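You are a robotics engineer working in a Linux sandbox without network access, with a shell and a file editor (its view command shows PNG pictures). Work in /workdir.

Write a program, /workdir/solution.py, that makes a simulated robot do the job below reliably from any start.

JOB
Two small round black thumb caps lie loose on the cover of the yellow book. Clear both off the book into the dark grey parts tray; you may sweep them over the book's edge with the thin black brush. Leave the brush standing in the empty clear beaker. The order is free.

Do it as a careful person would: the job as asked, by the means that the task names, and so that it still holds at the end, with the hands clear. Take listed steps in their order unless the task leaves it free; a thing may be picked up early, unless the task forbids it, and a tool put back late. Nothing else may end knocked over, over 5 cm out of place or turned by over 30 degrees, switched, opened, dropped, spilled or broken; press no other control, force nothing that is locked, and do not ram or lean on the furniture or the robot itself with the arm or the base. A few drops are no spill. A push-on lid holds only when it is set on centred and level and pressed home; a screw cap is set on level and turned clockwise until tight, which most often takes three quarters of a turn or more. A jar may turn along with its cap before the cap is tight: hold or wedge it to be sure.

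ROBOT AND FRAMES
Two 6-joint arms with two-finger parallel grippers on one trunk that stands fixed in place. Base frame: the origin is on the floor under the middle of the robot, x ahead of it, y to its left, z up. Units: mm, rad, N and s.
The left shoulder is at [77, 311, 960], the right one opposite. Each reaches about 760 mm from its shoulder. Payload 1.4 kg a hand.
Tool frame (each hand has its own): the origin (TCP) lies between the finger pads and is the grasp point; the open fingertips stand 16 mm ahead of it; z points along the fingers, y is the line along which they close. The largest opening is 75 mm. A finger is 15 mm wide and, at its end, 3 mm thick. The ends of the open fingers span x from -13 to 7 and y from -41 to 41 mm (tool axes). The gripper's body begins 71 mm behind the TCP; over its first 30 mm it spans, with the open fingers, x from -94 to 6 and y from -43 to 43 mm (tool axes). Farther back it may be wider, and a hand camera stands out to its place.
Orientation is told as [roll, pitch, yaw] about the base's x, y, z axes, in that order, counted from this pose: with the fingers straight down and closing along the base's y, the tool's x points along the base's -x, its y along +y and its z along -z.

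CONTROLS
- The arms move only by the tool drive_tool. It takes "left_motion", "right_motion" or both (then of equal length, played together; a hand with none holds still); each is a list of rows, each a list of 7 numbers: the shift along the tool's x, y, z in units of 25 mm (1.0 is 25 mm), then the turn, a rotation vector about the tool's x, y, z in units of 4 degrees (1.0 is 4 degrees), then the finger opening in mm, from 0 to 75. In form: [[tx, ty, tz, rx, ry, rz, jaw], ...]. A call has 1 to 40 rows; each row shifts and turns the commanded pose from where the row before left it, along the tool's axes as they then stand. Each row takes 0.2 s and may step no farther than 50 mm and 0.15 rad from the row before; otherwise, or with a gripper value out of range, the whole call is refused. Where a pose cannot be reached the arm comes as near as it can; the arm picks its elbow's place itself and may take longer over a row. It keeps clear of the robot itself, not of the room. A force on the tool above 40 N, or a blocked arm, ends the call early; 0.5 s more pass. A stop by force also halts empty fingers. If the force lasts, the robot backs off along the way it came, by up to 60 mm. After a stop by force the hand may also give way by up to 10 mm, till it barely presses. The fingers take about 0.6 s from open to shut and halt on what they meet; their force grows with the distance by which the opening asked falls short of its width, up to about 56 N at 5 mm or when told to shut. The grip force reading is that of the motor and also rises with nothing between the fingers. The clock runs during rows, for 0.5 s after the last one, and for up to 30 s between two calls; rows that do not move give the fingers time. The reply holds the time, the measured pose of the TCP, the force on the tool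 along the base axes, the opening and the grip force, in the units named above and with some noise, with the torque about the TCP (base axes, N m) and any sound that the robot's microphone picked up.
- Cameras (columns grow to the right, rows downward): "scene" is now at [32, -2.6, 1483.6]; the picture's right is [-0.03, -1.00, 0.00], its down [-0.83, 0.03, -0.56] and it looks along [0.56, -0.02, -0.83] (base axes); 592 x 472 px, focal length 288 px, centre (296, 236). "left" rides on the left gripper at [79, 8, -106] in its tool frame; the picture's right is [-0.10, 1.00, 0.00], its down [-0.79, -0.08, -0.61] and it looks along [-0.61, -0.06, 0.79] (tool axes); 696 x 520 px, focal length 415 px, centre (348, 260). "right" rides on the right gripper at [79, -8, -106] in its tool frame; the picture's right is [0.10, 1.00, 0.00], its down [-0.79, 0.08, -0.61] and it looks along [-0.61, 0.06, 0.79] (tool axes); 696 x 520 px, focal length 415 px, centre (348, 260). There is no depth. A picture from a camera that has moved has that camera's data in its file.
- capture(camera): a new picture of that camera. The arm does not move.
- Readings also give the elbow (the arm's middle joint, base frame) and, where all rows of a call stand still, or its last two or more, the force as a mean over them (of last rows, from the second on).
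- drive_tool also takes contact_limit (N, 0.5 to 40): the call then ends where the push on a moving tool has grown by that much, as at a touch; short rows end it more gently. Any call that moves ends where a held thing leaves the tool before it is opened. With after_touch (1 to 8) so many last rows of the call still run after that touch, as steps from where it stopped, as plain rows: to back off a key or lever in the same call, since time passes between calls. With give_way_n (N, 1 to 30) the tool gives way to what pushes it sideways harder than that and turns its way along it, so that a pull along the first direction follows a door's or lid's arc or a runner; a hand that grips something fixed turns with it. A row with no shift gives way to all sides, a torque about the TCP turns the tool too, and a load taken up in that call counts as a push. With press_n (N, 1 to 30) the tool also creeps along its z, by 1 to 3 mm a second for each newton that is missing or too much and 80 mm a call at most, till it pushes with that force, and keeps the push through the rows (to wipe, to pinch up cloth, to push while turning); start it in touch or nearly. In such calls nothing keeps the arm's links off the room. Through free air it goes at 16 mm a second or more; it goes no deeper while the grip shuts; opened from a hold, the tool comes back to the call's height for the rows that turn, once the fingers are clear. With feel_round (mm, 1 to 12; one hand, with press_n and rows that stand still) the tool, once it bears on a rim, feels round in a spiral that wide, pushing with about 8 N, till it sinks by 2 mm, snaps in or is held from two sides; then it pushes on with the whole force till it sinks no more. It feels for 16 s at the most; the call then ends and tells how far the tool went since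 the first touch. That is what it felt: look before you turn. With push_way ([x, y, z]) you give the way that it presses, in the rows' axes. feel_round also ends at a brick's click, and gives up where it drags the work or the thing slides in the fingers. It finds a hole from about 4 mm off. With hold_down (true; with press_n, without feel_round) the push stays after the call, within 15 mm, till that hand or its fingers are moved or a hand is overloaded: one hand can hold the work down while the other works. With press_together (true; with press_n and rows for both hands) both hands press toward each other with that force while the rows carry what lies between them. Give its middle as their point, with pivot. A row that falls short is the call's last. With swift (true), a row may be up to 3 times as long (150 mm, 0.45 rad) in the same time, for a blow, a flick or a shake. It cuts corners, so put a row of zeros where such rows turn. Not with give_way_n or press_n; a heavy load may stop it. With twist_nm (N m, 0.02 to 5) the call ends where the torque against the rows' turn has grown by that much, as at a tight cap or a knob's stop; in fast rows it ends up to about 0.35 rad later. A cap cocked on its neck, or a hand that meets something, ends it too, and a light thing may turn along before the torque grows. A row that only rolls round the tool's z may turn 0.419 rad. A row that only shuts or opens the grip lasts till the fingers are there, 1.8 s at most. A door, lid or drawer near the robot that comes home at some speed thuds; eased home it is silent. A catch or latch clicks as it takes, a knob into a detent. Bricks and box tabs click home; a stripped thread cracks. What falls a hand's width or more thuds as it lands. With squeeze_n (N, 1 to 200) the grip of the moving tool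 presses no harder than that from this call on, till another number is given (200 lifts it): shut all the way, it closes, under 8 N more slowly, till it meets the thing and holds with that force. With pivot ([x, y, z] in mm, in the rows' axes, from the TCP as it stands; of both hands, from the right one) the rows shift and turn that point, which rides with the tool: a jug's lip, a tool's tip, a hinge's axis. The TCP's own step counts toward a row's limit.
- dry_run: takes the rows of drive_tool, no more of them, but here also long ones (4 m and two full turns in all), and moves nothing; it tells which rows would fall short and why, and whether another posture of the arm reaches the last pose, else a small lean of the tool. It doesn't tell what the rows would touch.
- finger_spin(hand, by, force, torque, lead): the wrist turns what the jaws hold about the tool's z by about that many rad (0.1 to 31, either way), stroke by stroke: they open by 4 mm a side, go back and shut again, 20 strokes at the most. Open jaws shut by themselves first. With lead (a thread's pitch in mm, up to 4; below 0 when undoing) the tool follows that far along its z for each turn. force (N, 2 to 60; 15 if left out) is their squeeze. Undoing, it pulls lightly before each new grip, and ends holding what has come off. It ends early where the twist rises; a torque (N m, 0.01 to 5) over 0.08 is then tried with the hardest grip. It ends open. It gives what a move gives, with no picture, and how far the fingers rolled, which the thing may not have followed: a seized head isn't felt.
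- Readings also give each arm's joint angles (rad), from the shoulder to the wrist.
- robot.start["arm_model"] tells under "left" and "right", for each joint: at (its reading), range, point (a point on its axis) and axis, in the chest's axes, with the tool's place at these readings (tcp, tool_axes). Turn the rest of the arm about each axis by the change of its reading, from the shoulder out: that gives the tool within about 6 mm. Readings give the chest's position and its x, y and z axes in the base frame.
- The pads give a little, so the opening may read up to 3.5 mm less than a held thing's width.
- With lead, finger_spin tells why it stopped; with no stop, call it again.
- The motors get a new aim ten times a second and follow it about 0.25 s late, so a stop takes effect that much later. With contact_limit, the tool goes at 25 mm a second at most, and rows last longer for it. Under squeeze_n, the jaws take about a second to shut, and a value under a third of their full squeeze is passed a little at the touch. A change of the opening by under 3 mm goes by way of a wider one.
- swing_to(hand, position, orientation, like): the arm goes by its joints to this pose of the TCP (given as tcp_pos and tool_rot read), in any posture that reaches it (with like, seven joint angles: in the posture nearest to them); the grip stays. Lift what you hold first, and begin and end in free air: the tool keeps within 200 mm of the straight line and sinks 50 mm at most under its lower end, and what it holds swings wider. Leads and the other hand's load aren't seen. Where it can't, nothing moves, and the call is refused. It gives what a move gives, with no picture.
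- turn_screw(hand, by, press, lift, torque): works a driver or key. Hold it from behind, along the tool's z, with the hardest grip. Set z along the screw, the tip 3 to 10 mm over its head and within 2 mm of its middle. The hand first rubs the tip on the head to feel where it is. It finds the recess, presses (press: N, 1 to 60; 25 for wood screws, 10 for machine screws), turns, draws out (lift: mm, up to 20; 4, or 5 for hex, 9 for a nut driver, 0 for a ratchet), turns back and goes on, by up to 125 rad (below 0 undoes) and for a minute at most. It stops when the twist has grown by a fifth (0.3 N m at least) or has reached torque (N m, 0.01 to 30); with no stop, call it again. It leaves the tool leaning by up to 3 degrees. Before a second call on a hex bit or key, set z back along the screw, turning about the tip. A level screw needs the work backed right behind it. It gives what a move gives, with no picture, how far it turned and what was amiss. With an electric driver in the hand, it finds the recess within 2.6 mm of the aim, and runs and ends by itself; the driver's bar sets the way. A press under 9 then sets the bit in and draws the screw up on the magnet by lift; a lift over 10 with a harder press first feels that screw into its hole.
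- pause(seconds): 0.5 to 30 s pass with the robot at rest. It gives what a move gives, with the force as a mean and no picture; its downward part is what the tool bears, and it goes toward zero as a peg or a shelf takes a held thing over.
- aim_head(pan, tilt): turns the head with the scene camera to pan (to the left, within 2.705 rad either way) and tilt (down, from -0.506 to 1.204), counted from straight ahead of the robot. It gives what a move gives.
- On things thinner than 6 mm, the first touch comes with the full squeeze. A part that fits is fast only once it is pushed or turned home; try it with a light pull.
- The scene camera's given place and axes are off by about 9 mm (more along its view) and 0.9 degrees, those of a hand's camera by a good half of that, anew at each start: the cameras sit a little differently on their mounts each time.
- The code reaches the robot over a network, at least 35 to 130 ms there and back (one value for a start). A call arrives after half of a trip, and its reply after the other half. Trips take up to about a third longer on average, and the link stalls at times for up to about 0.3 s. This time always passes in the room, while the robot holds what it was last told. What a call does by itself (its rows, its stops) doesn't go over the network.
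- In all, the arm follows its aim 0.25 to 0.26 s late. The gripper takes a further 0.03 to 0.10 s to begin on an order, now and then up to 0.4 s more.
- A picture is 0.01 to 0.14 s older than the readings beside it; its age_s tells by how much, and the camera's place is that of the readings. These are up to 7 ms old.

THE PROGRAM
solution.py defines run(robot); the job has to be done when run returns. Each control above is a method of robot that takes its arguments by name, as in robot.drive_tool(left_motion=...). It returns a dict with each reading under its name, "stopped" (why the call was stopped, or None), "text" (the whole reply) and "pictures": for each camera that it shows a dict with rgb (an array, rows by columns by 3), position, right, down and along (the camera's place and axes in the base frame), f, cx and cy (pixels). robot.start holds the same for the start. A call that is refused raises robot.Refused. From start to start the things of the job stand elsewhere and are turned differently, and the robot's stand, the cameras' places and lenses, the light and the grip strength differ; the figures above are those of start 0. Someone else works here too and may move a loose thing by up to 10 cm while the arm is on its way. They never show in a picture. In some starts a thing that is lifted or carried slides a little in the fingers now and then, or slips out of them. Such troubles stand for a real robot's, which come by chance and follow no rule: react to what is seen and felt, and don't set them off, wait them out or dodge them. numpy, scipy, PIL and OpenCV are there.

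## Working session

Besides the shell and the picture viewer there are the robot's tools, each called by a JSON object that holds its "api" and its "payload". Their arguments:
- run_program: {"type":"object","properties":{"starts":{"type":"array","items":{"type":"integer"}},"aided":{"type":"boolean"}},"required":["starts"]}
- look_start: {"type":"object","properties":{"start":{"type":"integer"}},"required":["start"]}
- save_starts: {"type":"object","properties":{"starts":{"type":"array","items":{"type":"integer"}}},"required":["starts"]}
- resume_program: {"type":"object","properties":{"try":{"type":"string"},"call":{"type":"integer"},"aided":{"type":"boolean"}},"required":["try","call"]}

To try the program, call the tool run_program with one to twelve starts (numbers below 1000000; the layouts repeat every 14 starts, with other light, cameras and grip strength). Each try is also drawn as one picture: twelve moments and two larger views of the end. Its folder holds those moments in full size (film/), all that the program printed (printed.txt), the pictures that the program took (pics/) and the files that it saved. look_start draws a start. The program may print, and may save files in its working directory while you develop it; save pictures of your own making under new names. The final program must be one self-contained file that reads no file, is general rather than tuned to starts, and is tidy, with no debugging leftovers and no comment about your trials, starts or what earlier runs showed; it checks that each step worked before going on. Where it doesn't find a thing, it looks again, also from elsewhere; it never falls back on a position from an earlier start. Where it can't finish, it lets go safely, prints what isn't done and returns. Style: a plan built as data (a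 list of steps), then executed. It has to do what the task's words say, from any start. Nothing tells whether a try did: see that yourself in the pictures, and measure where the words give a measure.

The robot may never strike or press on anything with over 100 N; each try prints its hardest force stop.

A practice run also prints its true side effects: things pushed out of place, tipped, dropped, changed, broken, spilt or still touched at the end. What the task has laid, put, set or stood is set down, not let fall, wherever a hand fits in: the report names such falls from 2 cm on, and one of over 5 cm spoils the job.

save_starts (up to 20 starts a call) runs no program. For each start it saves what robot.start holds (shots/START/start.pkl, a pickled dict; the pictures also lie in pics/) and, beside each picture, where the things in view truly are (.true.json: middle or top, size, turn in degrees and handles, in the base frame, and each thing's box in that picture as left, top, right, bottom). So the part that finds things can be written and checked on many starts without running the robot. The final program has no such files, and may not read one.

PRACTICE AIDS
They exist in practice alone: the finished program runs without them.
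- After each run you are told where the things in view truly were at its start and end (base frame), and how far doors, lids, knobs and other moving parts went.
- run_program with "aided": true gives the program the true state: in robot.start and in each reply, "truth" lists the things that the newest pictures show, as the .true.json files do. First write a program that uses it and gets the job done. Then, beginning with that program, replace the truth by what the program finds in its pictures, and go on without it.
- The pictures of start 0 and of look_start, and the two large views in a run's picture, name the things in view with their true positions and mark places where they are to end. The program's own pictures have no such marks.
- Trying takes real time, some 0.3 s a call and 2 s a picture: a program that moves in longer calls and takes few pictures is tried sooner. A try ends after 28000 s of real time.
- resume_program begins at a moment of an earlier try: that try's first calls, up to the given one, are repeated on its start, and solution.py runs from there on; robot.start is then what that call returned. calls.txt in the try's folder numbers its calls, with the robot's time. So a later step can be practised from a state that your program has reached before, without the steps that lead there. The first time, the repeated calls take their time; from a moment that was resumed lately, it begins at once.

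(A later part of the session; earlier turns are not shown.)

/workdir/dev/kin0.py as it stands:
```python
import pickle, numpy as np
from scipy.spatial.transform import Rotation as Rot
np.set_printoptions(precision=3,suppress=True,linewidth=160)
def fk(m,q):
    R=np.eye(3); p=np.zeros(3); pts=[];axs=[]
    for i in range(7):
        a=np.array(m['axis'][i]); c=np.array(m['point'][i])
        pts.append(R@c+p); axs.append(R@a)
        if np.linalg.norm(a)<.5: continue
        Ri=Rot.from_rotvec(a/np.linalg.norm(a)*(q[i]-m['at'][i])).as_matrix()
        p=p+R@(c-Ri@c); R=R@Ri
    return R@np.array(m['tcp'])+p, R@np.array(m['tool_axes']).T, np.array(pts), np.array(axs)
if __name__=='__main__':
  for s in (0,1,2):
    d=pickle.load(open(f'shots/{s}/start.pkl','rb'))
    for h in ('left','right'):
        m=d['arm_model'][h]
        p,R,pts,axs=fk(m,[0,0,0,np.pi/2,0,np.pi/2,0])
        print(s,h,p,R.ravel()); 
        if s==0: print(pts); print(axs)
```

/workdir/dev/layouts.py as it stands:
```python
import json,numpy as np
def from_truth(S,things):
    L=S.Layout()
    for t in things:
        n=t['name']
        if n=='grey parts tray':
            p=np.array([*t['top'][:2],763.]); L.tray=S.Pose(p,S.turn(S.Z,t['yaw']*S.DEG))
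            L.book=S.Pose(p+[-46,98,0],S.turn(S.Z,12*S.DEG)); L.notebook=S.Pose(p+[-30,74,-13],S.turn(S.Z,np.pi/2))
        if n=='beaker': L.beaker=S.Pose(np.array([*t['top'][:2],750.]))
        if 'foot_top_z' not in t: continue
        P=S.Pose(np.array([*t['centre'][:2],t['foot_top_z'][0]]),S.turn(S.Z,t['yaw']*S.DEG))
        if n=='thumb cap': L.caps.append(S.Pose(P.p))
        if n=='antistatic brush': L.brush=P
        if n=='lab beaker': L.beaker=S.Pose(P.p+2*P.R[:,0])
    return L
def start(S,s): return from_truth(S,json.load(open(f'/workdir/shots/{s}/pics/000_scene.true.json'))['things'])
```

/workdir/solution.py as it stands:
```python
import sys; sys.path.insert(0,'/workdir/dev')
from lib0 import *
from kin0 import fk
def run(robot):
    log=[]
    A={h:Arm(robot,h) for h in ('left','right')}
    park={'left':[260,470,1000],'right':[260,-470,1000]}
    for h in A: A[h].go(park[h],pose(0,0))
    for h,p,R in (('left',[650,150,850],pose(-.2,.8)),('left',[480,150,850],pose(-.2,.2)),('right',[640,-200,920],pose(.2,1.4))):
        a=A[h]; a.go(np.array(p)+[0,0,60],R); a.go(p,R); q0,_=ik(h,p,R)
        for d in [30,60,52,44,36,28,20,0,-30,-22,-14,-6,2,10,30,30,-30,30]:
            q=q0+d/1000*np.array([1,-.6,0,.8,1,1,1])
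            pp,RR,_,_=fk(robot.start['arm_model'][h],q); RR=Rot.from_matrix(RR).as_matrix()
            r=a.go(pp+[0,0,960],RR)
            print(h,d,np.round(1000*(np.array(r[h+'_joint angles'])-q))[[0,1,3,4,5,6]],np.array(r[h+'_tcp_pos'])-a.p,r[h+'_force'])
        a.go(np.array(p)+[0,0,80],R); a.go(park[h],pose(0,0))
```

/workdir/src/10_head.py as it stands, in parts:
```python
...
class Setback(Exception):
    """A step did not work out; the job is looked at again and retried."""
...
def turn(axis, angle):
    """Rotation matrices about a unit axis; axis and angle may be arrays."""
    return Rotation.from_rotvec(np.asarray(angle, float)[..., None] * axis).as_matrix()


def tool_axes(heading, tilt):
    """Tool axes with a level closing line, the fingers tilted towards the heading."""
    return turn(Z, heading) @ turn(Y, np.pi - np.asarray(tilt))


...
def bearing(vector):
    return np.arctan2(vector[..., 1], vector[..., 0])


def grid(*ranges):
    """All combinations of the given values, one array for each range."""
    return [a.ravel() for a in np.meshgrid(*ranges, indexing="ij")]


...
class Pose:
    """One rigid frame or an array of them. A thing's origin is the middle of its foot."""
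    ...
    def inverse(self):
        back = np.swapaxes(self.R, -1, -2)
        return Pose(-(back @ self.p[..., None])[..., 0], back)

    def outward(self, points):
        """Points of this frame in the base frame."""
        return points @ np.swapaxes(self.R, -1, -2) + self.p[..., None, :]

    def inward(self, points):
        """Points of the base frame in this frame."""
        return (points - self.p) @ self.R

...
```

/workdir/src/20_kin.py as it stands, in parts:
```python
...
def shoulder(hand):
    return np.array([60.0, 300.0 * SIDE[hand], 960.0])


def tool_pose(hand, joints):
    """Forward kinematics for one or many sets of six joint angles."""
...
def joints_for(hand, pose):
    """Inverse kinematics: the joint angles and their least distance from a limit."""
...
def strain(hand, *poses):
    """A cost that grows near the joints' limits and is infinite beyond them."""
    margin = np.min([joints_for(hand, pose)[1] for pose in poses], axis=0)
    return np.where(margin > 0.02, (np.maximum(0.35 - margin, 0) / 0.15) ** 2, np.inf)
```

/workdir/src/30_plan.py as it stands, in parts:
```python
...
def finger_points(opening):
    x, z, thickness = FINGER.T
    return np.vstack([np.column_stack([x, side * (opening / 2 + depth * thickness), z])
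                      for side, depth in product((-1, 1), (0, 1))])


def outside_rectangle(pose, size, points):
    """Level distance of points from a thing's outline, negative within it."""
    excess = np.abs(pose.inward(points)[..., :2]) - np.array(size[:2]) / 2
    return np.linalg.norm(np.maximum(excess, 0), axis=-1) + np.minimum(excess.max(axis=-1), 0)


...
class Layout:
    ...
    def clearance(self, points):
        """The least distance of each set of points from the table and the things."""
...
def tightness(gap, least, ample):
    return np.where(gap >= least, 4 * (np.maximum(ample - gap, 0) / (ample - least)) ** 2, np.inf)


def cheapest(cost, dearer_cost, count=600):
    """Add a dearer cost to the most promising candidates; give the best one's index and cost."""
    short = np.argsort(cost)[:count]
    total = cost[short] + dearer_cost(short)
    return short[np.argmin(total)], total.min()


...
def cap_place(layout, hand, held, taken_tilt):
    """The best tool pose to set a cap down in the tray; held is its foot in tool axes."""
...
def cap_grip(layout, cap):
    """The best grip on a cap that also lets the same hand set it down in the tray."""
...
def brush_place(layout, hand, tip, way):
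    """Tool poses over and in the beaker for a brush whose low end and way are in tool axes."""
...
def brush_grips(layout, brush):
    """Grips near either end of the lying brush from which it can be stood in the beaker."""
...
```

```bash
cd /workdir; cat > src/40_arm.py <<'EOF'
# ---------------------------------------------------------------- moving an arm

STICTION = np.array([3, 14, 5, 5, 4, 5]) * 1e-3   # how far each joint trails its command
FAST, GENTLE, SLOW = 1.0, 0.5, 0.15               # shares of the longest row
ROW_SHIFT, ROW_TURN = 30.0, 0.09


def line(start, end, count=12):
    """Poses on the straight way from one pose to another."""
    share = np.linspace(0, 1, count)
    twist = Rotation.from_matrix(start.R.T @ end.R).as_rotvec()
    return Pose(start.p + np.outer(share, end.p - start.p), start.R @ turn(twist, share))


class Arm:
    """Drives one arm along joint paths, making up for the friction in its joints."""

    def __init__(self, robot, hand):
        self.robot, self.hand, self.reading = robot, hand, robot.start
        self.opening = 75.0
        self.load = np.empty((0, 3))      # points of the held thing in tool axes
        self.restart()

    def restart(self):
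        self.command, self.lead, self.trim = self.pose, np.zeros(6), np.zeros(6)

    @property
    def pose(self):
        angles = self.reading[f"{self.hand}_tool_rot"]
        return Pose(np.array(self.reading[f"{self.hand}_tcp_pos"]),
                    Rotation.from_euler("xyz", angles).as_matrix() @ turn(Y, np.pi))

    @property
    def joints(self):
        return np.delete(self.reading[f"{self.hand}_joint angles"], 2)

    @property
    def width(self):
        return self.reading[f"{self.hand}_width"]

    def drive(self, poses, **options):
        rows = []
        for pose in poses:
            step = self.command.inverse() @ pose
            twist = Rotation.from_matrix(step.R).as_rotvec()
            rows.append(np.r_[step.p / 25, twist / (4 * DEG), self.opening].tolist())
            self.command = pose
        for first in range(0, len(rows), 40):
            options[f"{self.hand}_motion"] = rows[first:first + 40]
            self.reading = self.robot.drive_tool(**options)
            if self.reading["stopped"]:
                self.restart()
                raise Setback(f"the {self.hand} arm was stopped: {self.reading['stopped']}")

    def set_fingers(self, opening, **options):
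        self.opening = opening
        self.drive([self.command] * 2, **options)

    def follow(self, path, speed):
        """Run through joint angles, easing in and out and leading each joint by its stiction."""
        leads = [self.lead]
        for change in np.diff(path, axis=0):
            leads.append(np.clip(leads[-1] + 3 * change, -STICTION, STICTION))
        self.lead = leads[-1]
        aims = path + leads + self.trim
        aims[0] = joints_for(self.hand, self.command)[0]
        poses = tool_pose(self.hand, aims)
        steps = poses[:-1].inverse() @ poses[1:]
        effort = np.r_[0, np.cumsum(np.maximum(
            np.linalg.norm(steps.p, axis=1) / ROW_SHIFT,
            Rotation.from_matrix(steps.R).magnitude() / ROW_TURN))]
        share = np.linspace(0, 1, int(effort[-1] / speed) + 2)[1:]
        stops = effort[-1] * np.r_[share ** 2 * (3 - 2 * share), 1]
        rows = tool_pose(self.hand, np.column_stack([np.interp(stops, effort, a) for a in aims.T]))
        self.drive([rows[i] for i in range(len(stops))])

    def slide(self, goal, speed=GENTLE):
        """Move the tool in a straight line."""
        path, margin = joints_for(self.hand, line(self.pose, goal))
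        if margin[1:].min() < -0.1:
            raise Setback(f"the {self.hand} arm cannot reach")
        self.follow(path, speed)

    def settle(self, goal, tolerance=1.5):
        """Move straight to a pose in free air, and correct until the readings agree with it."""
        self.slide(goal, SLOW)
        for _ in range(4):
            if np.linalg.norm(self.pose.p - goal.p) < tolerance:
                break
            miss = joints_for(self.hand, goal)[0] - joints_for(self.hand, self.pose)[0]
            self.trim = np.clip(self.trim + 0.6 * miss, -0.04, 0.04)
            self.slide(goal, SLOW)

    def travel(self, goal, layout, speed=FAST):
        """Go by the joints to a pose, rising on the way as far as the things require."""
        points = np.vstack([finger_points(self.width), HAND_BODY, self.load])
        start = self.pose
        gap = min(30, *(layout.clearance(end.outward(points)) - 2 for end in (start, goal)))
        for rises in sorted(product((0, 30, 60, 100, 150, 200), repeat=2), key=sum):
            up, up_margin = joints_for(self.hand, line(start, start + rises[0] * Z))
            down, down_margin = joints_for(self.hand, line(goal + rises[1] * Z, goal))
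            path = np.vstack([up, np.linspace(up[-1], down[0], 40), down])
            if (min(up_margin.min(), down_margin.min()) > -0.1
                    and layout.clearance(tool_pose(self.hand, path).outward(points)).min() >= gap):
                return self.follow(path, speed)
        raise Setback(f"the {self.hand} arm finds no free way")


def viewpoint(layout, hand, target, distance, tilt, heading=None):
    """A tool pose whose camera has the target just beyond the fingertips."""
    radial = bearing(target - shoulder(hand))
    swing, lean = grid(np.arange(-90, 91, 10) * DEG, np.arange(-20, 51, 5) * DEG)
    axes = tool_axes((radial if heading is None else heading) + swing, tilt + lean)
    tool = Pose(target - axes @ (np.array([79, 0, -106]) + distance * turn(Y, -22 * DEG) @ Z), axes)
    cost = strain(hand, tool) + swing ** 2 + 4 * lean ** 2
    hand_points = np.vstack([finger_points(75), HAND_BODY])
    best, total = cheapest(
        cost, lambda i: tightness(layout.clearance(tool[i].outward(hand_points)), 20, 50))
    if not np.isfinite(total):
        raise Setback(f"the {hand} hand finds no place to look from")
    return tool[best]


EOF
cat > dev/aided_main.py <<'EOF'
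import sys,pickle; sys.path.insert(0,'/workdir/dev')
import layouts
np.set_printoptions(precision=1,suppress=True,linewidth=170)
class NS: pass
S=NS(); S.__dict__.update(globals())
def run(robot):
    log=[]
    try: go(robot,log)
    finally: pickle.dump(log,open('log.pkl','wb'))
    print('\n'*1500)
def go(robot,log):
    A={h:Arm(robot,h) for h in SIDE}
    park={h:Pose(np.array([280.,450*SIDE[h],1000]),tool_axes(0,.3)) for h in SIDE}
    def shot(tag,cam):
        c=robot.capture(camera=cam)
        log.append(dict(tag=tag,cam=cam,arms={h:(a.pose.p,a.pose.R,a.width) for h,a in A.items()},pic=c['pictures'][cam],truth=c['truth']))
        return layouts.from_truth(S,c['truth'])
    def tr(name): return [(t['centre'],t['yaw'],t['tilt'],t['foot_top_z']) for t in log[-1]['truth'] if t['name']==name]
    L=layouts.from_truth(S,robot.start['truth'])
    for h,a in A.items(): a.travel(park[h],L); shot('park',h)
    robot.aim_head(pan=0,tilt=.9); L=shot('head','scene')
    robot.aim_head(pan=-.1,tilt=.45); L=shot('head2','scene')
    for k in range(4):
        todo=[c for c in L.caps if outside_rectangle(L.tray,TRAY,c.p)>0]
        if not todo: break
        c=min(todo,key=lambda c:c.p[0]); L.caps=[x for x in L.caps if x is not c]
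        g=cap_grip(L,c); a=A[g.hand]; h=g.hand
        try:
            a.opening=75
            a.travel(viewpoint(L,h,(c.p+L.tray.p)/2,260,20*DEG),L); L2=shot('stack',h)
            a.opening=CAP_OPENING
            a.travel(g.tool+STANDOFF*Z,L); L2=shot('cap_above',h)
            c2=min(L2.caps,key=lambda x:np.linalg.norm(x.p-c.p))
            if np.linalg.norm(c2.p-c.p)>3: raise Setback('moved %s %s'%(c.p,c2.p))
            a.settle(g.tool+20*Z,3); print('err',a.pose.p-g.tool.p); shot('cap_near',h)
            t=a.reading['time_s']; a.settle(g.tool); print('err',a.pose.p-g.tool.p,a.reading['time_s']-t); shot('cap_at',h)
            a.set_fingers(0,squeeze_n=25); print('width',a.width,a.reading[h+'_finger_force'])
            held=a.pose.inward(c.p)*[1,0,1]
            a.slide(g.tool+15*Z,SLOW); L2=shot('cap_lift',h); print(a.width,tr('thumb cap')); L.tray=L2.tray
            tool,cost=cap_place(L,h,held,np.arccos(-g.tool.R[2,2]))
            a.load=held[None]+np.array([[12,0,0],[-12,0,0],[0,12,0],[0,-12,0]])@g.tool.R
            a.travel(tool+38*Z,L,GENTLE); shot('tray_above',h); print(a.width,tr('thumb cap'),a.pose.outward(held))
            a.settle(tool+8*Z,3); a.slide(tool+-3*Z,SLOW); shot('tray_at',h); print('down',a.pose.p-tool.p,tr('thumb cap'))
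            a.set_fingers(CAP_RELEASE); a.load=np.empty((0,3))
            a.slide(tool+STANDOFF*Z); L=shot('tray_after',h); print(tr('thumb cap'))
        except Setback as e:
            print('SETBACK',e); a.load=np.empty((0,3)); a.slide(a.pose+30*Z)
        a.opening=75; a.travel(park[h],L); L=shot('head','scene')
    a=A['right']; h='right'
    for k in range(3):
      try:
        a.opening=75
        a.travel(viewpoint(L,h,L.beaker.p+50*Z,280,20*DEG),L); L=shot('beaker',h)
        b=L.brush; L.brush=None
        g=brush_grips(L,b)[0]; print(g.info,g.cost); end,facing,tilt,_=g.info
        a.travel(viewpoint(L,h,b.p,260,10*DEG,bearing(-end*facing*b.R[:,0])),L); shot('brush',h)
        a.opening=BRUSH_OPENING
        a.travel(g.tool+STANDOFF*Z,L); L2=shot('brush_above',h)
        if np.linalg.norm(L2.brush.p-b.p)>3: raise Setback('moved %s %s'%(b.p,L2.brush.p))
        a.settle(g.tool+14*Z,2)
        for d in (-5,-9): a.slide(g.tool+d*Z,SLOW); print('touch',d,a.pose.p-g.tool.p,a.reading[h+'_force'])
        shot('brush_at',h)
        a.set_fingers(0,squeeze_n=200); print('width',a.width,a.reading[h+'_finger_force'],a.pose.p-g.tool.p)
        way=-end*b.R[:,0]; tip=g.tool.inward(b.p+69*way+3*Z); way=way@g.tool.R
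        def rep(tag):
            d=a.pose.R@way; print(tag,a.width,'pred',a.pose.outward(tip-69*way),'tilt %.0f'%(np.arcsin(-d[2])/DEG),tr('antistatic brush'),tr('lab beaker'))
        a.load=tip-np.outer(np.arange(0,139,23),way)
        a.slide(g.tool+30*Z,SLOW); shot('brush_lift',h); rep('lift')
        over,inside,cost=brush_place(L,h,tip,way); print('place',cost,joints_for(h,inside)[0],inside.R[:,2],inside.R@way)
        o=A['left']
        side=inside.R[:,1]*np.sign(inside.R[:,1]@(L.beaker.p-shoulder('left')))
        o.travel(viewpoint(L,'left',L.beaker.p+30*Z,360,35*DEG,bearing(side)),L); shot('watch0','left')
        a.travel(over,L,GENTLE); a.settle(over,3); shot('over',h); rep('over'); shot('watch_over','left'); shot('head_over','scene')
        a.settle(inside+12*Z,3); a.slide(inside,SLOW); shot('inside',h); rep('inside'); shot('watch_in','left')
        a.set_fingers(BRUSH_OPENING); a.load=np.empty((0,3))
        a.slide(inside+(55*Z-30*inside.R[:,2])); shot('watch_after','left'); rep('after')
        a.opening=75
        a.travel(park[h],replace(L,beaker=L.beaker+45*Z)); o.travel(park['left'],L); shot('head','scene')
        break
      except Setback as e:
        print('SETBACK',e); a.load=np.empty((0,3)); a.slide(a.pose+30*Z); a.opening=75; a.travel(park[h],L); A['left'].travel(park['left'],L); L=shot('head','scene')
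EOF
cat src/[1-4]*.py dev/aided_main.py > solution.py
```

```text
(no output)
```

{"api": "run_program", "payload": {"starts": [0,2,4], "aided": true}}

```text
start 0: the program ran to its end; ended at 550 s after 146 calls; force stops 0; side effects: none; picture: runs/008_start0/film.png
truly, at the start (base frame, mm): thumb cap middle [630.0, 139.0, 794.0], turned -145.0 degrees; grey parts tray top [680.0, 26.0, 764.0], turned 0.0 degrees; thumb cap middle [689.0, 104.0, 794.0], turned 140.0 degrees; antistatic brush middle [534.0, -116.0, 758.0], turned -63.0 degrees; beaker top [710.0, -121.0, 754.0], turned -128.0 degrees; lab beaker middle [711.0, -120.0, 797.0], turned -128.0 degrees
truly, at the end (base frame, mm): thumb cap middle [676.0, 22.0, 773.0], turned -121.0 degrees; grey parts tray top [680.0, 26.0, 764.0], turned 0.0 degrees; thumb cap middle [651.0, 39.0, 773.0], turned 153.0 degrees; antistatic brush middle [616.0, -148.0, 758.0], turned -140.0 degrees; beaker top [710.0, -121.0, 754.0], turned -128.0 degrees; lab beaker middle [711.0, -120.0, 797.0], turned -128.0 degrees; pair of tweezers middle [832.0, -149.0, 755.0], turned -134.0 degrees; tweezer leg middle [828.0, -162.0, 755.0], turned to -0.0 degrees (shut 0.0, open 4.0); parts tray middle [680.0, 26.0, 771.0], turned 0.0 degrees; swivel cap middle [879.0, -101.0, 758.0], turned to -0.0 degrees (shut 0.0, open 360.0); inner frame middle [893.0, -143.0, 757.0], turned -123.0 degrees; worn battery pack middle [818.0, 5.0, 753.0], turned -34.0 degrees; thumb stick middle [826.0, 30.0, 782.0], turned to -0.0 degrees (shut 0.0, open 20.0); ribbon cable middle [854.0, 7.0, 777.0], turned to 0.1 degrees (shut 0.0, open 50.0); ribbon loop middle [871.0, -3.0, 781.0], turned to -0.0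 degrees (shut 0.0, open 50.0); notebook middle [650.0, 100.0, 756.0], turned 0.0 degrees
truly, parts that move: thumb stick turns from 0 (shut) to 20 (open) degrees: -0 at the start, -0 to -0 on the way, -0 at the end; thumb stick turns from 0 (shut) to 20 (open) degrees: -0 at the start, -0 to -0 on the way, -0 at the end; swivel cap turns from 0 (shut) to 360 (open) degrees: -0 at the start, -0 to -0 on the way, -0 at the end; ribbon cable turns from 0 (shut) to 50 (open) degrees: 0.1 at the start, 0.1 to 0.1 on the way, 0.1 at the end; ribbon loop turns from 0 (shut) to 50 (open) degrees: -0 at the start, -0 to -0 on the way, -0 at the end; flex contact pad turns from 0 (shut) to 50 (open) degrees: 1.5 at the start, 1.5 to 1.5 on the way, 1.5 at the end; flex tail turns from 0 (shut) to 50 (open) degrees: -0 at the start, -0 to -0 on the way, -0 at the end; tweezer leg turns from 0 (shut) to 4 (open) degrees: -0 at the start, -0 to -0 on the way, -0 at the end
774.0], 153.0, 2, [764.0, 783.0])]
[([676.0, 22.0, 773.0], -121.0, 0, [764.0, 782.0]), ([651.0, 39.0, 773.0], 153.0, 0, [764.0, 782.0])]
(-1, -1, 0, 0.2) 0.27472209109076784
touch -5 [-1.1 -1.3  1. ] [-2.5, -0.9, 3.5]
touch -9 [-1.2 -0.2  0.7] [-3.2, -1.9, 5.4]
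width 9.0 56.1 [3.7 3.  0.8]
lift 9.0 pred [[ 534.  -116.2  783.2]] tilt 0 [([537.0, -114.0, 787.0], -60.0, 0, [778.0, 795.0])] [([711.0, -120.0, 797.0], -128.0, 0, [750.0, 845.0])]
place 0.08163265306122448 [ 0.5  1.2  1.  -0.6  2.6  0.1] [ 0.9 -0.5 -0.1] [-0.1 -0.  -1. ]
over 9.0 pred [[631.7  -1.8 812.1]] tilt 43 [([628.0, -4.0, 811.0], -108.0, 59, [759.0, 864.0])] [([711.0, -120.0, 797.0], -128.0, 0, [750.0, 845.0])]
inside 9.0 pred [[ 627.7 -146.2  758.4]] tilt 38 [([604.0, -147.0, 778.0], -131.0, 49, [749.0, 808.0])] [([711.0, -120.0, 797.0], -128.0, 0, [750.0, 845.0])]
after 36.0 pred [[593.9 -91.5 782.6]] tilt 41 [([616.0, -148.0, 758.0], -140.0, 0, [750.0, 767.0])] [([711.0, -120.0, 797.0], -128.0, 0, [750.0, 845.0])]

start 2: the program crashed; ended at 168 s after 115 calls; force stops 0; side effects: none; picture: runs/008_start2/film.png
truly, at the start (base frame, mm): thumb cap middle [622.0, 102.0, 794.0], turned 179.0 degrees; grey parts tray top [680.0, 27.0, 764.0], turned 0.0 degrees; thumb cap middle [593.0, 148.0, 794.0], turned -34.0 degrees; antistatic brush middle [671.0, -112.0, 758.0], turned 174.0 degrees; beaker top [618.0, -259.0, 754.0], turned -179.0 degrees; lab beaker middle [620.0, -259.0, 797.0], turned -179.0 degrees; paperback middle [634.0, 124.0, 774.0], turned 170.0 degrees; notebook middle [650.0, 100.0, 756.0], turned 0.0 degrees; parts tray middle [680.0, 27.0, 771.0], turned 0.0 degrees
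truly, at the end (base frame, mm): thumb cap middle [677.0, 114.0, 794.0], turned -179.0 degrees; grey parts tray top [680.0, 27.0, 764.0], turned 0.0 degrees; thumb cap middle [647.0, 133.0, 794.0], turned -121.0 degrees; antistatic brush middle [670.0, -109.0, 758.0], turned 165.0 degrees; beaker top [618.0, -259.0, 754.0], turned -179.0 degrees; lab beaker middle [620.0, -259.0, 797.0], turned -179.0 degrees; parts tray middle [680.0, 27.0, 771.0], turned 0.0 degrees; notebook middle [650.0, 100.0, 756.0], turned 0.0 degrees; pair of tweezers middle [832.0, -149.0, 755.0], turned -134.0 degrees; tweezer leg middle [828.0, -161.0, 755.0], turned to -0.0 degrees (shut 0.0, open 4.0); paperback middle [634.0, 124.0, 774.0], turned 171.0 degrees; worn battery pack middle [818.0, 6.0, 753.0], turned -34.0 degrees; thumb stick middle [826.0, 30.0, 782.0], turned to -0.0 degrees (shut 0.0, open 20.0); ribbon cable middle [854.0, 7.0, 777.0], turned to 0.1 degrees (shut 0.0, open 50.0); swivel cap middle [879.0, -101.0, 758.0], turned to -0.0 degrees (shut 0.0, open 360.0); ribbon loop middle [871.0, -3.0, 781.0], turned to -0.0 degrees (shut 0.0, open 50.0)
truly, parts that move: thumb stick turns from 0 (shut) to 20 (open) degrees: -0 at the start, -0 to -0 on the way, -0 at the end; thumb stick turns from 0 (shut) to 20 (open) degrees: -0 at the start, -0 to -0 on the way, -0 at the end; ribbon loop turns from 0 (shut) to 50 (open) degrees: -0 at the start, -0 to -0 on the way, -0 at the end; flex contact pad turns from 0 (shut) to 50 (open) degrees: 1.5 at the start, 1.5 to 1.5 on the way, 1.5 at the end; ribbon cable turns from 0 (shut) to 50 (open) degrees: 0.1 at the start, 0.1 to 0.1 on the way, 0.1 at the end; tweezer leg turns from 0 (shut) to 4 (open) degrees: -0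 at the start, -0 to -0 on the way, -0 at the end; flex tail turns from 0 (shut) to 50 (open) degrees: -0 at the start, -0 to -0 on the way, -0 at the end; swivel cap turns from 0 (shut) to 360 (open) degrees: -0 at the start, -0 to -0 on the way, -0 at the end
0, 794.0], -179.0, 0, [785.0, 803.0]), ([612.0, 132.0, 794.0], -27.0, 0, [785.0, 803.0])] [[673.   18.8 801.9]]
down [ 0.3 -0.1 -2.4] [([677.0, 114.0, 794.0], -179.0, 0, [785.0, 803.0]), ([612.0, 132.0, 794.0], -27.0, 0, [785.0, 803.0])]
[([677.0, 114.0, 794.0], -179.0, 0, [785.0, 803.0]), ([612.0, 132.0, 794.0], -27.0, 0, [785.0, 803.0])]
err [ 0.5 -0.1 21.1]
err [ 0.3 -0.3  1.1] 1.7999999999999972
width 0.0 0.1
0.0 [([677.0, 114.0, 794.0], -179.0, 0, [785.0, 803.0]), ([647.0, 133.0, 794.0], -121.0, 0, [785.0, 803.0])]
0.0 [([677.0, 114.0, 794.0], -179.0, 0, [785.0, 803.0]), ([647.0, 133.0, 794.0], -121.0, 0, [785.0, 803.0])] [[680.8  18.9 802.5]]
down [ 1.2 -1.5 -0.7] [([677.0, 114.0, 794.0], -179.0, 0, [785.0, 803.0]), ([647.0, 133.0, 794.0], -121.0, 0, [785.0, 803.0])]
[([677.0, 114.0, 794.0], -179.0, 0, [785.0, 803.0]), ([647.0, 133.0, 794.0], -121.0, 0, [785.0, 803.0])]
(1, 1, 35, 0.0) 0.17825140894782343
touch -5 [-0.7  0.3  4.2] [-6.6, -2.6, 5.7]
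touch -9 [-0.5  0.4  4.1] [-3.9, -1.0, 5.7]
width 12.8 59.8 [5.2 1.3 4.5]
lift 12.6 pred [[ 669.3 -112.6  778.5]] tilt 0 [([669.0, -117.0, 778.0], 171.0, 1, [768.0, 787.0])] [([620.0, -259.0, 797.0], -179.0, 0, [750.0, 845.0])]
place 0.17825140894782343 [-0.3  1.1  1.1  0.8  0.6  1.7] [ 0.3  0.8 -0.5] [ 0.1  0.  -1. ]
SETBACK the right arm finds no free way
Traceback (most recent call last):
  File "solution.py", line 450, in run
    try: go(robot,log)
         ~~^^^^^^^^^^^
  File "solution.py", line 495, in go
    a.travel(viewpoint(L,h,L.beaker.p+50*Z,280,20*DEG),L); L=shot('beaker',h)
    ~~~~~~~~^^^^^^^^^^^^^^^^^^^^^^^^^^^^^^^^^^^^^^^^^^^^^
  File "solution.py", line 424, in travel
    return self.follow(path, speed)
           ~~~~~~~~~~~^^^^^^^^^^^^^
  File "solution.py", line 394, in follow
    self.drive([rows[i] for i in range(len(stops))])
    ~~~~~~~~~~^^^^^^^^^^^^^^^^^^^^^^^^^^^^^^^^^^^^^^
  File "solution.py", line 369, in drive
    self.reading = self.robot.drive_tool(**options)
                   ~~~~~~~~~~~~~~~~~~~~~^^^^^^^^^^^
Refused: row 12 steps farther than a row can; nothing moved

start 4: the program crashed; ended at 582 s after 136 calls; force stops 1, the hardest at 40 N; side effects: board brush on the floor; board brush was dropped, not set down; picture: runs/008_start4/film.png
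truly, at the start (base frame, mm): thumb cap middle [573.0, 99.0, 794.0], turned 46.0 degrees; grey parts tray top [630.0, -24.0, 764.0], turned 0.0 degrees; thumb cap middle [636.0, 122.0, 794.0], turned 41.0 degrees; antistatic brush middle [479.0, -120.0, 758.0], turned 84.0 degrees; beaker top [665.0, -174.0, 754.0], turned -12.0 degrees; paperback middle [584.0, 74.0, 774.0], turned 167.0 degrees; notebook middle [600.0, 50.0, 756.0], turned 0.0 degrees; parts tray middle [630.0, -24.0, 771.0], turned 0.0 degrees; lab beaker middle [663.0, -174.0, 797.0], turned -12.0 degrees
truly, at the end (base frame, mm): thumb cap middle [643.0, -12.0, 773.0], turned 34.0 degrees; grey parts tray top [630.0, -24.0, 764.0], turned 0.0 degrees; thumb cap middle [606.0, -37.0, 773.0], turned 38.0 degrees; antistatic brush middle [371.0, -184.0, 6.0], turned 82.0 degrees; beaker top [665.0, -174.0, 754.0], turned -12.0 degrees; lab beaker middle [663.0, -174.0, 797.0], turned -12.0 degrees; parts tray middle [630.0, -24.0, 771.0], turned 0.0 degrees; pair of tweezers middle [782.0, -199.0, 755.0], turned -134.0 degrees; tweezer leg middle [778.0, -212.0, 755.0], turned to -0.0 degrees (shut 0.0, open 4.0); notebook middle [600.0, 50.0, 756.0], turned 0.0 degrees; worn battery pack middle [768.0, -45.0, 753.0], turned -34.0 degrees; thumb stick middle [776.0, -20.0, 782.0], turned to -0.0 degrees (shut 0.0, open 20.0); swivel cap middle [829.0, -151.0, 758.0], turned to -0.0 degrees (shut 0.0, open 360.0); paperback middle [584.0, 74.0, 774.0], turned 171.0 degrees; ribbon cable middle [804.0, -43.0, 777.0], turned to 0.1 degrees (shut 0.0, open 50.0); ribbon loop middle [821.0, -53.0, 781.0], turned to -0.0 degrees (shut 0.0, open 50.0)
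truly, parts that move: thumb stick turns from 0 (shut) to 20 (open) degrees: -0 at the start, -0 to -0 on the way, -0 at the end; ribbon cable turns from 0 (shut) to 50 (open) degrees: 0.1 at the start, 0.1 to 0.1 on the way, 0.1 at the end; ribbon loop turns from 0 (shut) to 50 (open) degrees: -0 at the start, -0 to -0 on the way, -0 at the end; thumb stick turns from 0 (shut) to 20 (open) degrees: -0 at the start, -0 to -0 on the way, -0 at the end; flex contact pad turns from 0 (shut) to 50 (open) degrees: 1.5 at the start, 1.5 to 1.5 on the way, 1.5 at the end; flex tail turns from 0 (shut) to 50 (open) degrees: -0 at the start, -0 to -0 on the way, -0 at the end; tweezer leg turns from 0 (shut) to 4 (open) degrees: -0 at the start, -0 to -0 on the way, -0 at the end; thumb stick turns from 0 (shut) to 20 (open) degrees: -0 at the start, -0 to -0 on the way, -0 at the end
err [-0.1  0.2 22.1]
err [-0.4  0.8  1.1] 1.9000000000000021
width 16.8 26.1
16.8 [([569.0, 103.0, 803.0], 46.0, 1, [794.0, 812.0]), ([636.0, 122.0, 794.0], 41.0, 0, [785.0, 803.0])]
16.8 [([642.0, -12.0, 810.0], 34.0, 0, [801.0, 819.0]), ([636.0, 122.0, 794.0], 41.0, 0, [785.0, 803.0])] [[644.8 -16.2 800.2]]
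down [-0.5  0.  -2.1] [([643.0, -12.0, 773.0], 34.0, 0, [764.0, 783.0]), ([636.0, 122.0, 794.0], 41.0, 0, [785.0, 803.0])]
[([643.0, -12.0, 773.0], 34.0, 0, [764.0, 782.0]), ([636.0, 122.0, 794.0], 41.0, 0, [785.0, 803.0])]
err [-0.8 -1.2 19.6]
err [ 0.4  0.2 -1.2] 3.200000000000003
width 16.5 26.1
16.5 [([643.0, -12.0, 773.0], 34.0, 0, [764.0, 782.0]), ([635.0, 120.0, 807.0], 41.0, 0, [798.0, 816.0])]
16.5 [([643.0, -12.0, 773.0], 34.0, 0, [764.0, 782.0]), ([604.0, -35.0, 808.0], 39.0, 1, [798.0, 817.0])] [[605.  -33.1 801.2]]
down [ 1.8 -1.   1.8] [([643.0, -12.0, 773.0], 34.0, 0, [764.0, 782.0]), ([606.0, -37.0, 773.0], 38.0, 0, [764.0, 782.0])]
[([643.0, -12.0, 773.0], 34.0, 0, [764.0, 782.0]), ([606.0, -37.0, 773.0], 38.0, 0, [764.0, 782.0])]
(1, -1, 5, 0.0) 0.3077280530491205
touch -5 [ 0.2 -0.8  1.1] [-0.5, 0.8, 4.7]
touch -9 [-0.5  0.3  1. ] [1.1, -0.2, 6.2]
width 12.8 52.8 [-8.6  0.4  0.5]
lift 12.8 pred [[ 476.  -120.4  778.8]] tilt -0 [([467.0, -118.0, 783.0], 80.0, 1, [774.0, 791.0])] [([663.0, -174.0, 797.0], -12.0, 0, [750.0, 845.0])]
place 0.3077280530491205 [ 0.4  1.1  1.5 -1.1  2.5 -0. ] [ 0.9 -0.5  0. ] [-0.1  0.  -1. ]
over 12.8 pred [[583.7 -39.9 804.3]] tilt 44 [([568.0, -41.0, 817.0], 55.0, 47, [763.0, 870.0])] [([663.0, -174.0, 797.0], -12.0, 0, [750.0, 845.0])]
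SETBACK the right arm was stopped: stopped in row 21 (right hand): the force on the tool passed its limit at 40 N (the readings are from after the stop); the commanded pose is now the measured one
Traceback (most recent call last):
  File "solution.py", line 450, in run
    try: go(robot,log)
         ~~^^^^^^^^^^^
  File "solution.py", line 497, in go
    g=brush_grips(L,b)[0]; print(g.info,g.cost); end,facing,tilt,_=g.info
      ~~~~~~~~~~~~~~~~^^^
IndexError: list index out of range
```

```bash
cd /workdir; for d in runs/008*; do echo $d; grep -v '^$' $d/printed.txt | cut -c1-230; done
```

```text
runs/008_start0
err [ 0.4  0.8 19.7]
err [-0.5 -0.1 -0.1] 1.8999999999999986
SETBACK the left arm was stopped: stopped in row 1 (left hand): the held thing left the tool; the commanded pose is now the measured one
err [-1.3 -0.7 19.3]
err [ 0.   1.4 -0.2] 1.8999999999999986
width 23.8 21.7
23.8 [([644.0, 138.0, 804.0], -133.0, 2, [795.0, 814.0]), ([689.0, 104.0, 794.0], 140.0, 0, [785.0, 803.0])]
23.8 [([675.0, 24.0, 808.0], -121.0, 2, [798.0, 817.0]), ([689.0, 104.0, 794.0], 140.0, 0, [785.0, 803.0])] [[672.9  19.2 799.7]]
down [ 1.7 -0.3  0.7] [([676.0, 23.0, 774.0], -121.0, 2, [765.0, 784.0]), ([689.0, 104.0, 794.0], 140.0, 0, [785.0, 803.0])]
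[([676.0, 22.0, 773.0], -121.0, 0, [764.0, 782.0]), ([689.0, 104.0, 794.0], 140.0, 0, [785.0, 803.0])]
err [-0.9 -0.  17.9]
err [0.3 0.8 0.5] 1.7999999999999972
width 23.4 21.6
23.4 [([676.0, 22.0, 773.0], -121.0, 0, [764.0, 782.0]), ([688.0, 107.0, 801.0], 139.0, 1, [791.0, 810.0])]
23.4 [([676.0, 22.0, 773.0], -121.0, 0, [764.0, 782.0]), ([651.0, 40.0, 809.0], 153.0, 4, [799.0, 819.0])] [[647.7  35.  800.3]]
down [-0.5 -0.5 -0.6] [([676.0, 22.0, 773.0], -121.0, 0, [764.0, 782.0]), ([651.0, 39.0, 774.0], 153.0, 2, [764.0, 783.0])]
[([676.0, 22.0, 773.0], -121.0, 0, [764.0, 782.0]), ([651.0, 39.0, 773.0], 153.0, 0, [764.0, 782.0])]
(-1, -1, 0, 0.2) 0.27472209109076784
touch -5 [-1.1 -1.3  1. ] [-2.5, -0.9, 3.5]
touch -9 [-1.2 -0.2  0.7] [-3.2, -1.9, 5.4]
width 9.0 56.1 [3.7 3.  0.8]
lift 9.0 pred [[ 534.  -116.2  783.2]] tilt 0 [([537.0, -114.0, 787.0], -60.0, 0, [778.0, 795.0])] [([711.0, -120.0, 797.0], -128.0, 0, [750.0, 845.0])]
place 0.08163265306122448 [ 0.5  1.2  1.  -0.6  2.6  0.1] [ 0.9 -0.5 -0.1] [-0.1 -0.  -1. ]
over 9.0 pred [[631.7  -1.8 812.1]] tilt 43 [([628.0, -4.0, 811.0], -108.0, 59, [759.0, 864.0])] [([711.0, -120.0, 797.0], -128.0, 0, [750.0, 845.0])]
inside 9.0 pred [[ 627.7 -146.2  758.4]] tilt 38 [([604.0, -147.0, 778.0], -131.0, 49, [749.0, 808.0])] [([711.0, -120.0, 797.0], -128.0, 0, [750.0, 845.0])]
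after 36.0 pred [[593.9 -91.5 782.6]] tilt 41 [([616.0, -148.0, 758.0], -140.0, 0, [750.0, 767.0])] [([711.0, -120.0, 797.0], -128.0, 0, [750.0, 845.0])]
runs/008_start2
err [-1.  -0.7 18.5]
err [ 0.3  0.8 -1.1] 3.900000000000002
width 0.0 46.2
0.0 [([622.0, 102.0, 794.0], 179.0, 0, [785.0, 803.0]), ([598.0, 143.0, 794.0], -22.0, 0, [785.0, 803.0])]
0.0 [([677.0, 114.0, 794.0], -179.0, 0, [785.0, 803.0]), ([598.0, 143.0, 794.0], -22.0, 0, [785.0, 803.0])] [[672.5  19.3 802.7]]
down [ 1.2 -0.7 -0.4] [([677.0, 114.0, 794.0], -179.0, 0, [785.0, 803.0]), ([598.0, 143.0, 794.0], -22.0, 0, [785.0, 803.0])]
[([677.0, 114.0, 794.0], -179.0, 0, [785.0, 803.0]), ([598.0, 143.0, 794.0], -22.0, 0, [785.0, 803.0])]
err [ 0.5 -1.  19.7]
err [ 0.  -0.9 -0.7] 2.700000000000003
width 0.0 0.0
0.0 [([677.0, 114.0, 794.0], -179.0, 0, [785.0, 803.0]), ([605.0, 137.0, 794.0], -26.0, 0, [785.0, 803.0])]
0.0 [([677.0, 114.0, 794.0], -179.0, 0, [785.0, 803.0]), ([605.0, 137.0, 794.0], -26.0, 0, [785.0, 803.0])] [[672.7  18.8 802. ]]
down [ 1.   0.5 -1.7] [([677.0, 114.0, 794.0], -179.0, 0, [785.0, 803.0]), ([605.0, 137.0, 794.0], -26.0, 0, [785.0, 803.0])]
[([677.0, 114.0, 794.0], -179.0, 0, [785.0, 803.0]), ([605.0, 137.0, 794.0], -26.0, 0, [785.0, 803.0])]
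err [-0.4 -0.4 19.6]
err [-0.3 -0.1 -0.9] 1.7999999999999972
width 0.0 0.0
0.0 [([677.0, 114.0, 794.0], -179.0, 0, [785.0, 803.0]), ([612.0, 132.0, 794.0], -27.0, 0, [785.0, 803.0])]
0.0 [([677.0, 114.0, 794.0], -179.0, 0, [785.0, 803.0]), ([612.0, 132.0, 794.0], -27.0, 0, [785.0, 803.0])] [[673.   18.8 801.9]]
down [ 0.3 -0.1 -2.4] [([677.0, 114.0, 794.0], -179.0, 0, [785.0, 803.0]), ([612.0, 132.0, 794.0], -27.0, 0, [785.0, 803.0])]
[([677.0, 114.0, 794.0], -179.0, 0, [785.0, 803.0]), ([612.0, 132.0, 794.0], -27.0, 0, [785.0, 803.0])]
err [ 0.5 -0.1 21.1]
err [ 0.3 -0.3  1.1] 1.7999999999999972
width 0.0 0.1
0.0 [([677.0, 114.0, 794.0], -179.0, 0, [785.0, 803.0]), ([647.0, 133.0, 794.0], -121.0, 0, [785.0, 803.0])]
0.0 [([677.0, 114.0, 794.0], -179.0, 0, [785.0, 803.0]), ([647.0, 133.0, 794.0], -121.0, 0, [785.0, 803.0])] [[680.8  18.9 802.5]]
down [ 1.2 -1.5 -0.7] [([677.0, 114.0, 794.0], -179.0, 0, [785.0, 803.0]), ([647.0, 133.0, 794.0], -121.0, 0, [785.0, 803.0])]
[([677.0, 114.0, 794.0], -179.0, 0, [785.0, 803.0]), ([647.0, 133.0, 794.0], -121.0, 0, [785.0, 803.0])]
(1, 1, 35, 0.0) 0.17825140894782343
touch -5 [-0.7  0.3  4.2] [-6.6, -2.6, 5.7]
touch -9 [-0.5  0.4  4.1] [-3.9, -1.0, 5.7]
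width 12.8 59.8 [5.2 1.3 4.5]
lift 12.6 pred [[ 669.3 -112.6  778.5]] tilt 0 [([669.0, -117.0, 778.0], 171.0, 1, [768.0, 787.0])] [([620.0, -259.0, 797.0], -179.0, 0, [750.0, 845.0])]
place 0.17825140894782343 [-0.3  1.1  1.1  0.8  0.6  1.7] [ 0.3  0.8 -0.5] [ 0.1  0.  -1. ]
SETBACK the right arm finds no free way
Traceback (most recent call last):
  File "solution.py", line 450, in run
    try: go(robot,log)
         ~~^^^^^^^^^^^
  File "solution.py", line 495, in go
    a.travel(viewpoint(L,h,L.beaker.p+50*Z,280,20*DEG),L); L=shot('beaker',h)
    ~~~~~~~~^^^^^^^^^^^^^^^^^^^^^^^^^^^^^^^^^^^^^^^^^^^^^
  File "solution.py", line 424, in travel
    return self.follow(path, speed)
           ~~~~~~~~~~~^^^^^^^^^^^^^
  File "solution.py", line 394, in follow
    self.drive([rows[i] for i in range(len(stops))])
    ~~~~~~~~~~^^^^^^^^^^^^^^^^^^^^^^^^^^^^^^^^^^^^^^
  File "solution.py", line 369, in drive
    self.reading = self.robot.drive_tool(**options)
                   ~~~~~~~~~~~~~~~~~~~~~^^^^^^^^^^^
Refused: row 12 steps farther than a row can; nothing moved
runs/008_start4
err [-0.1  0.2 22.1]
err [-0.4  0.8  1.1] 1.9000000000000021
width 16.8 26.1
16.8 [([569.0, 103.0, 803.0], 46.0, 1, [794.0, 812.0]), ([636.0, 122.0, 794.0], 41.0, 0, [785.0, 803.0])]
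16.8 [([642.0, -12.0, 810.0], 34.0, 0, [801.0, 819.0]), ([636.0, 122.0, 794.0], 41.0, 0, [785.0, 803.0])] [[644.8 -16.2 800.2]]
down [-0.5  0.  -2.1] [([643.0, -12.0, 773.0], 34.0, 0, [764.0, 783.0]), ([636.0, 122.0, 794.0], 41.0, 0, [785.0, 803.0])]
[([643.0, -12.0, 773.0], 34.0, 0, [764.0, 782.0]), ([636.0, 122.0, 794.0], 41.0, 0, [785.0, 803.0])]
err [-0.8 -1.2 19.6]
err [ 0.4  0.2 -1.2] 3.200000000000003
width 16.5 26.1
16.5 [([643.0, -12.0, 773.0], 34.0, 0, [764.0, 782.0]), ([635.0, 120.0, 807.0], 41.0, 0, [798.0, 816.0])]
16.5 [([643.0, -12.0, 773.0], 34.0, 0, [764.0, 782.0]), ([604.0, -35.0, 808.0], 39.0, 1, [798.0, 817.0])] [[605.  -33.1 801.2]]
down [ 1.8 -1.   1.8] [([643.0, -12.0, 773.0], 34.0, 0, [764.0, 782.0]), ([606.0, -37.0, 773.0], 38.0, 0, [764.0, 782.0])]
[([643.0, -12.0, 773.0], 34.0, 0, [764.0, 782.0]), ([606.0, -37.0, 773.0], 38.0, 0, [764.0, 782.0])]
(1, -1, 5, 0.0) 0.3077280530491205
touch -5 [ 0.2 -0.8  1.1] [-0.5, 0.8, 4.7]
touch -9 [-0.5  0.3  1. ] [1.1, -0.2, 6.2]
width 12.8 52.8 [-8.6  0.4  0.5]
lift 12.8 pred [[ 476.  -120.4  778.8]] tilt -0 [([467.0, -118.0, 783.0], 80.0, 1, [774.0, 791.0])] [([663.0, -174.0, 797.0], -12.0, 0, [750.0, 845.0])]
place 0.3077280530491205 [ 0.4  1.1  1.5 -1.1  2.5 -0. ] [ 0.9 -0.5  0. ] [-0.1  0.  -1. ]
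over 12.8 pred [[583.7 -39.9 804.3]] tilt 44 [([568.0, -41.0, 817.0], 55.0, 47, [763.0, 870.0])] [([663.0, -174.0, 797.0], -12.0, 0, [750.0, 845.0])]
SETBACK the right arm was stopped: stopped in row 21 (right hand): the force on the tool passed its limit at 40 N (the readings are from after the stop); the commanded pose is now the measured one
Traceback (most recent call last):
  File "solution.py", line 450, in run
    try: go(robot,log)
         ~~^^^^^^^^^^^
  File "solution.py", line 497, in go
    g=brush_grips(L,b)[0]; print(g.info,g.cost); end,facing,tilt,_=g.info
      ~~~~~~~~~~~~~~~~^^^
IndexError: list index out of range
```

```bash
cd /workdir && ls && ls src dev runs && wc -l src/* dev/* && cat src/10_head.py src/20_kin.py
```

```text
dev
pics
py
runs
shots
solution.py
src
start0
dev:
__pycache__
aided_main.py
core.py
kin0.py
layouts.py
lib0.py
mont.py
over.py
plancheck.py
truepose.py

runs:
002_start0
003_start0
004_start0
004_start10
004_start12
004_start7
005_start7
006_start10
007_start10
007_start3
007_start5
008_start0
008_start2
008_start4

src:
10_head.py
20_kin.py
30_plan.py
40_arm.py
     88 src/10_head.py
     54 src/20_kin.py
    177 src/30_plan.py
    123 src/40_arm.py
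      0 dev/__pycache__
     81 dev/aided_main.py
    319 dev/core.py
     20 dev/kin0.py
     16 dev/layouts.py
     49 dev/lib0.py
     14 dev/mont.py
     33 dev/over.py
     19 dev/plancheck.py
     45 dev/truepose.py
   1038 totalwc: dev/__pycache__: Is a directory
```

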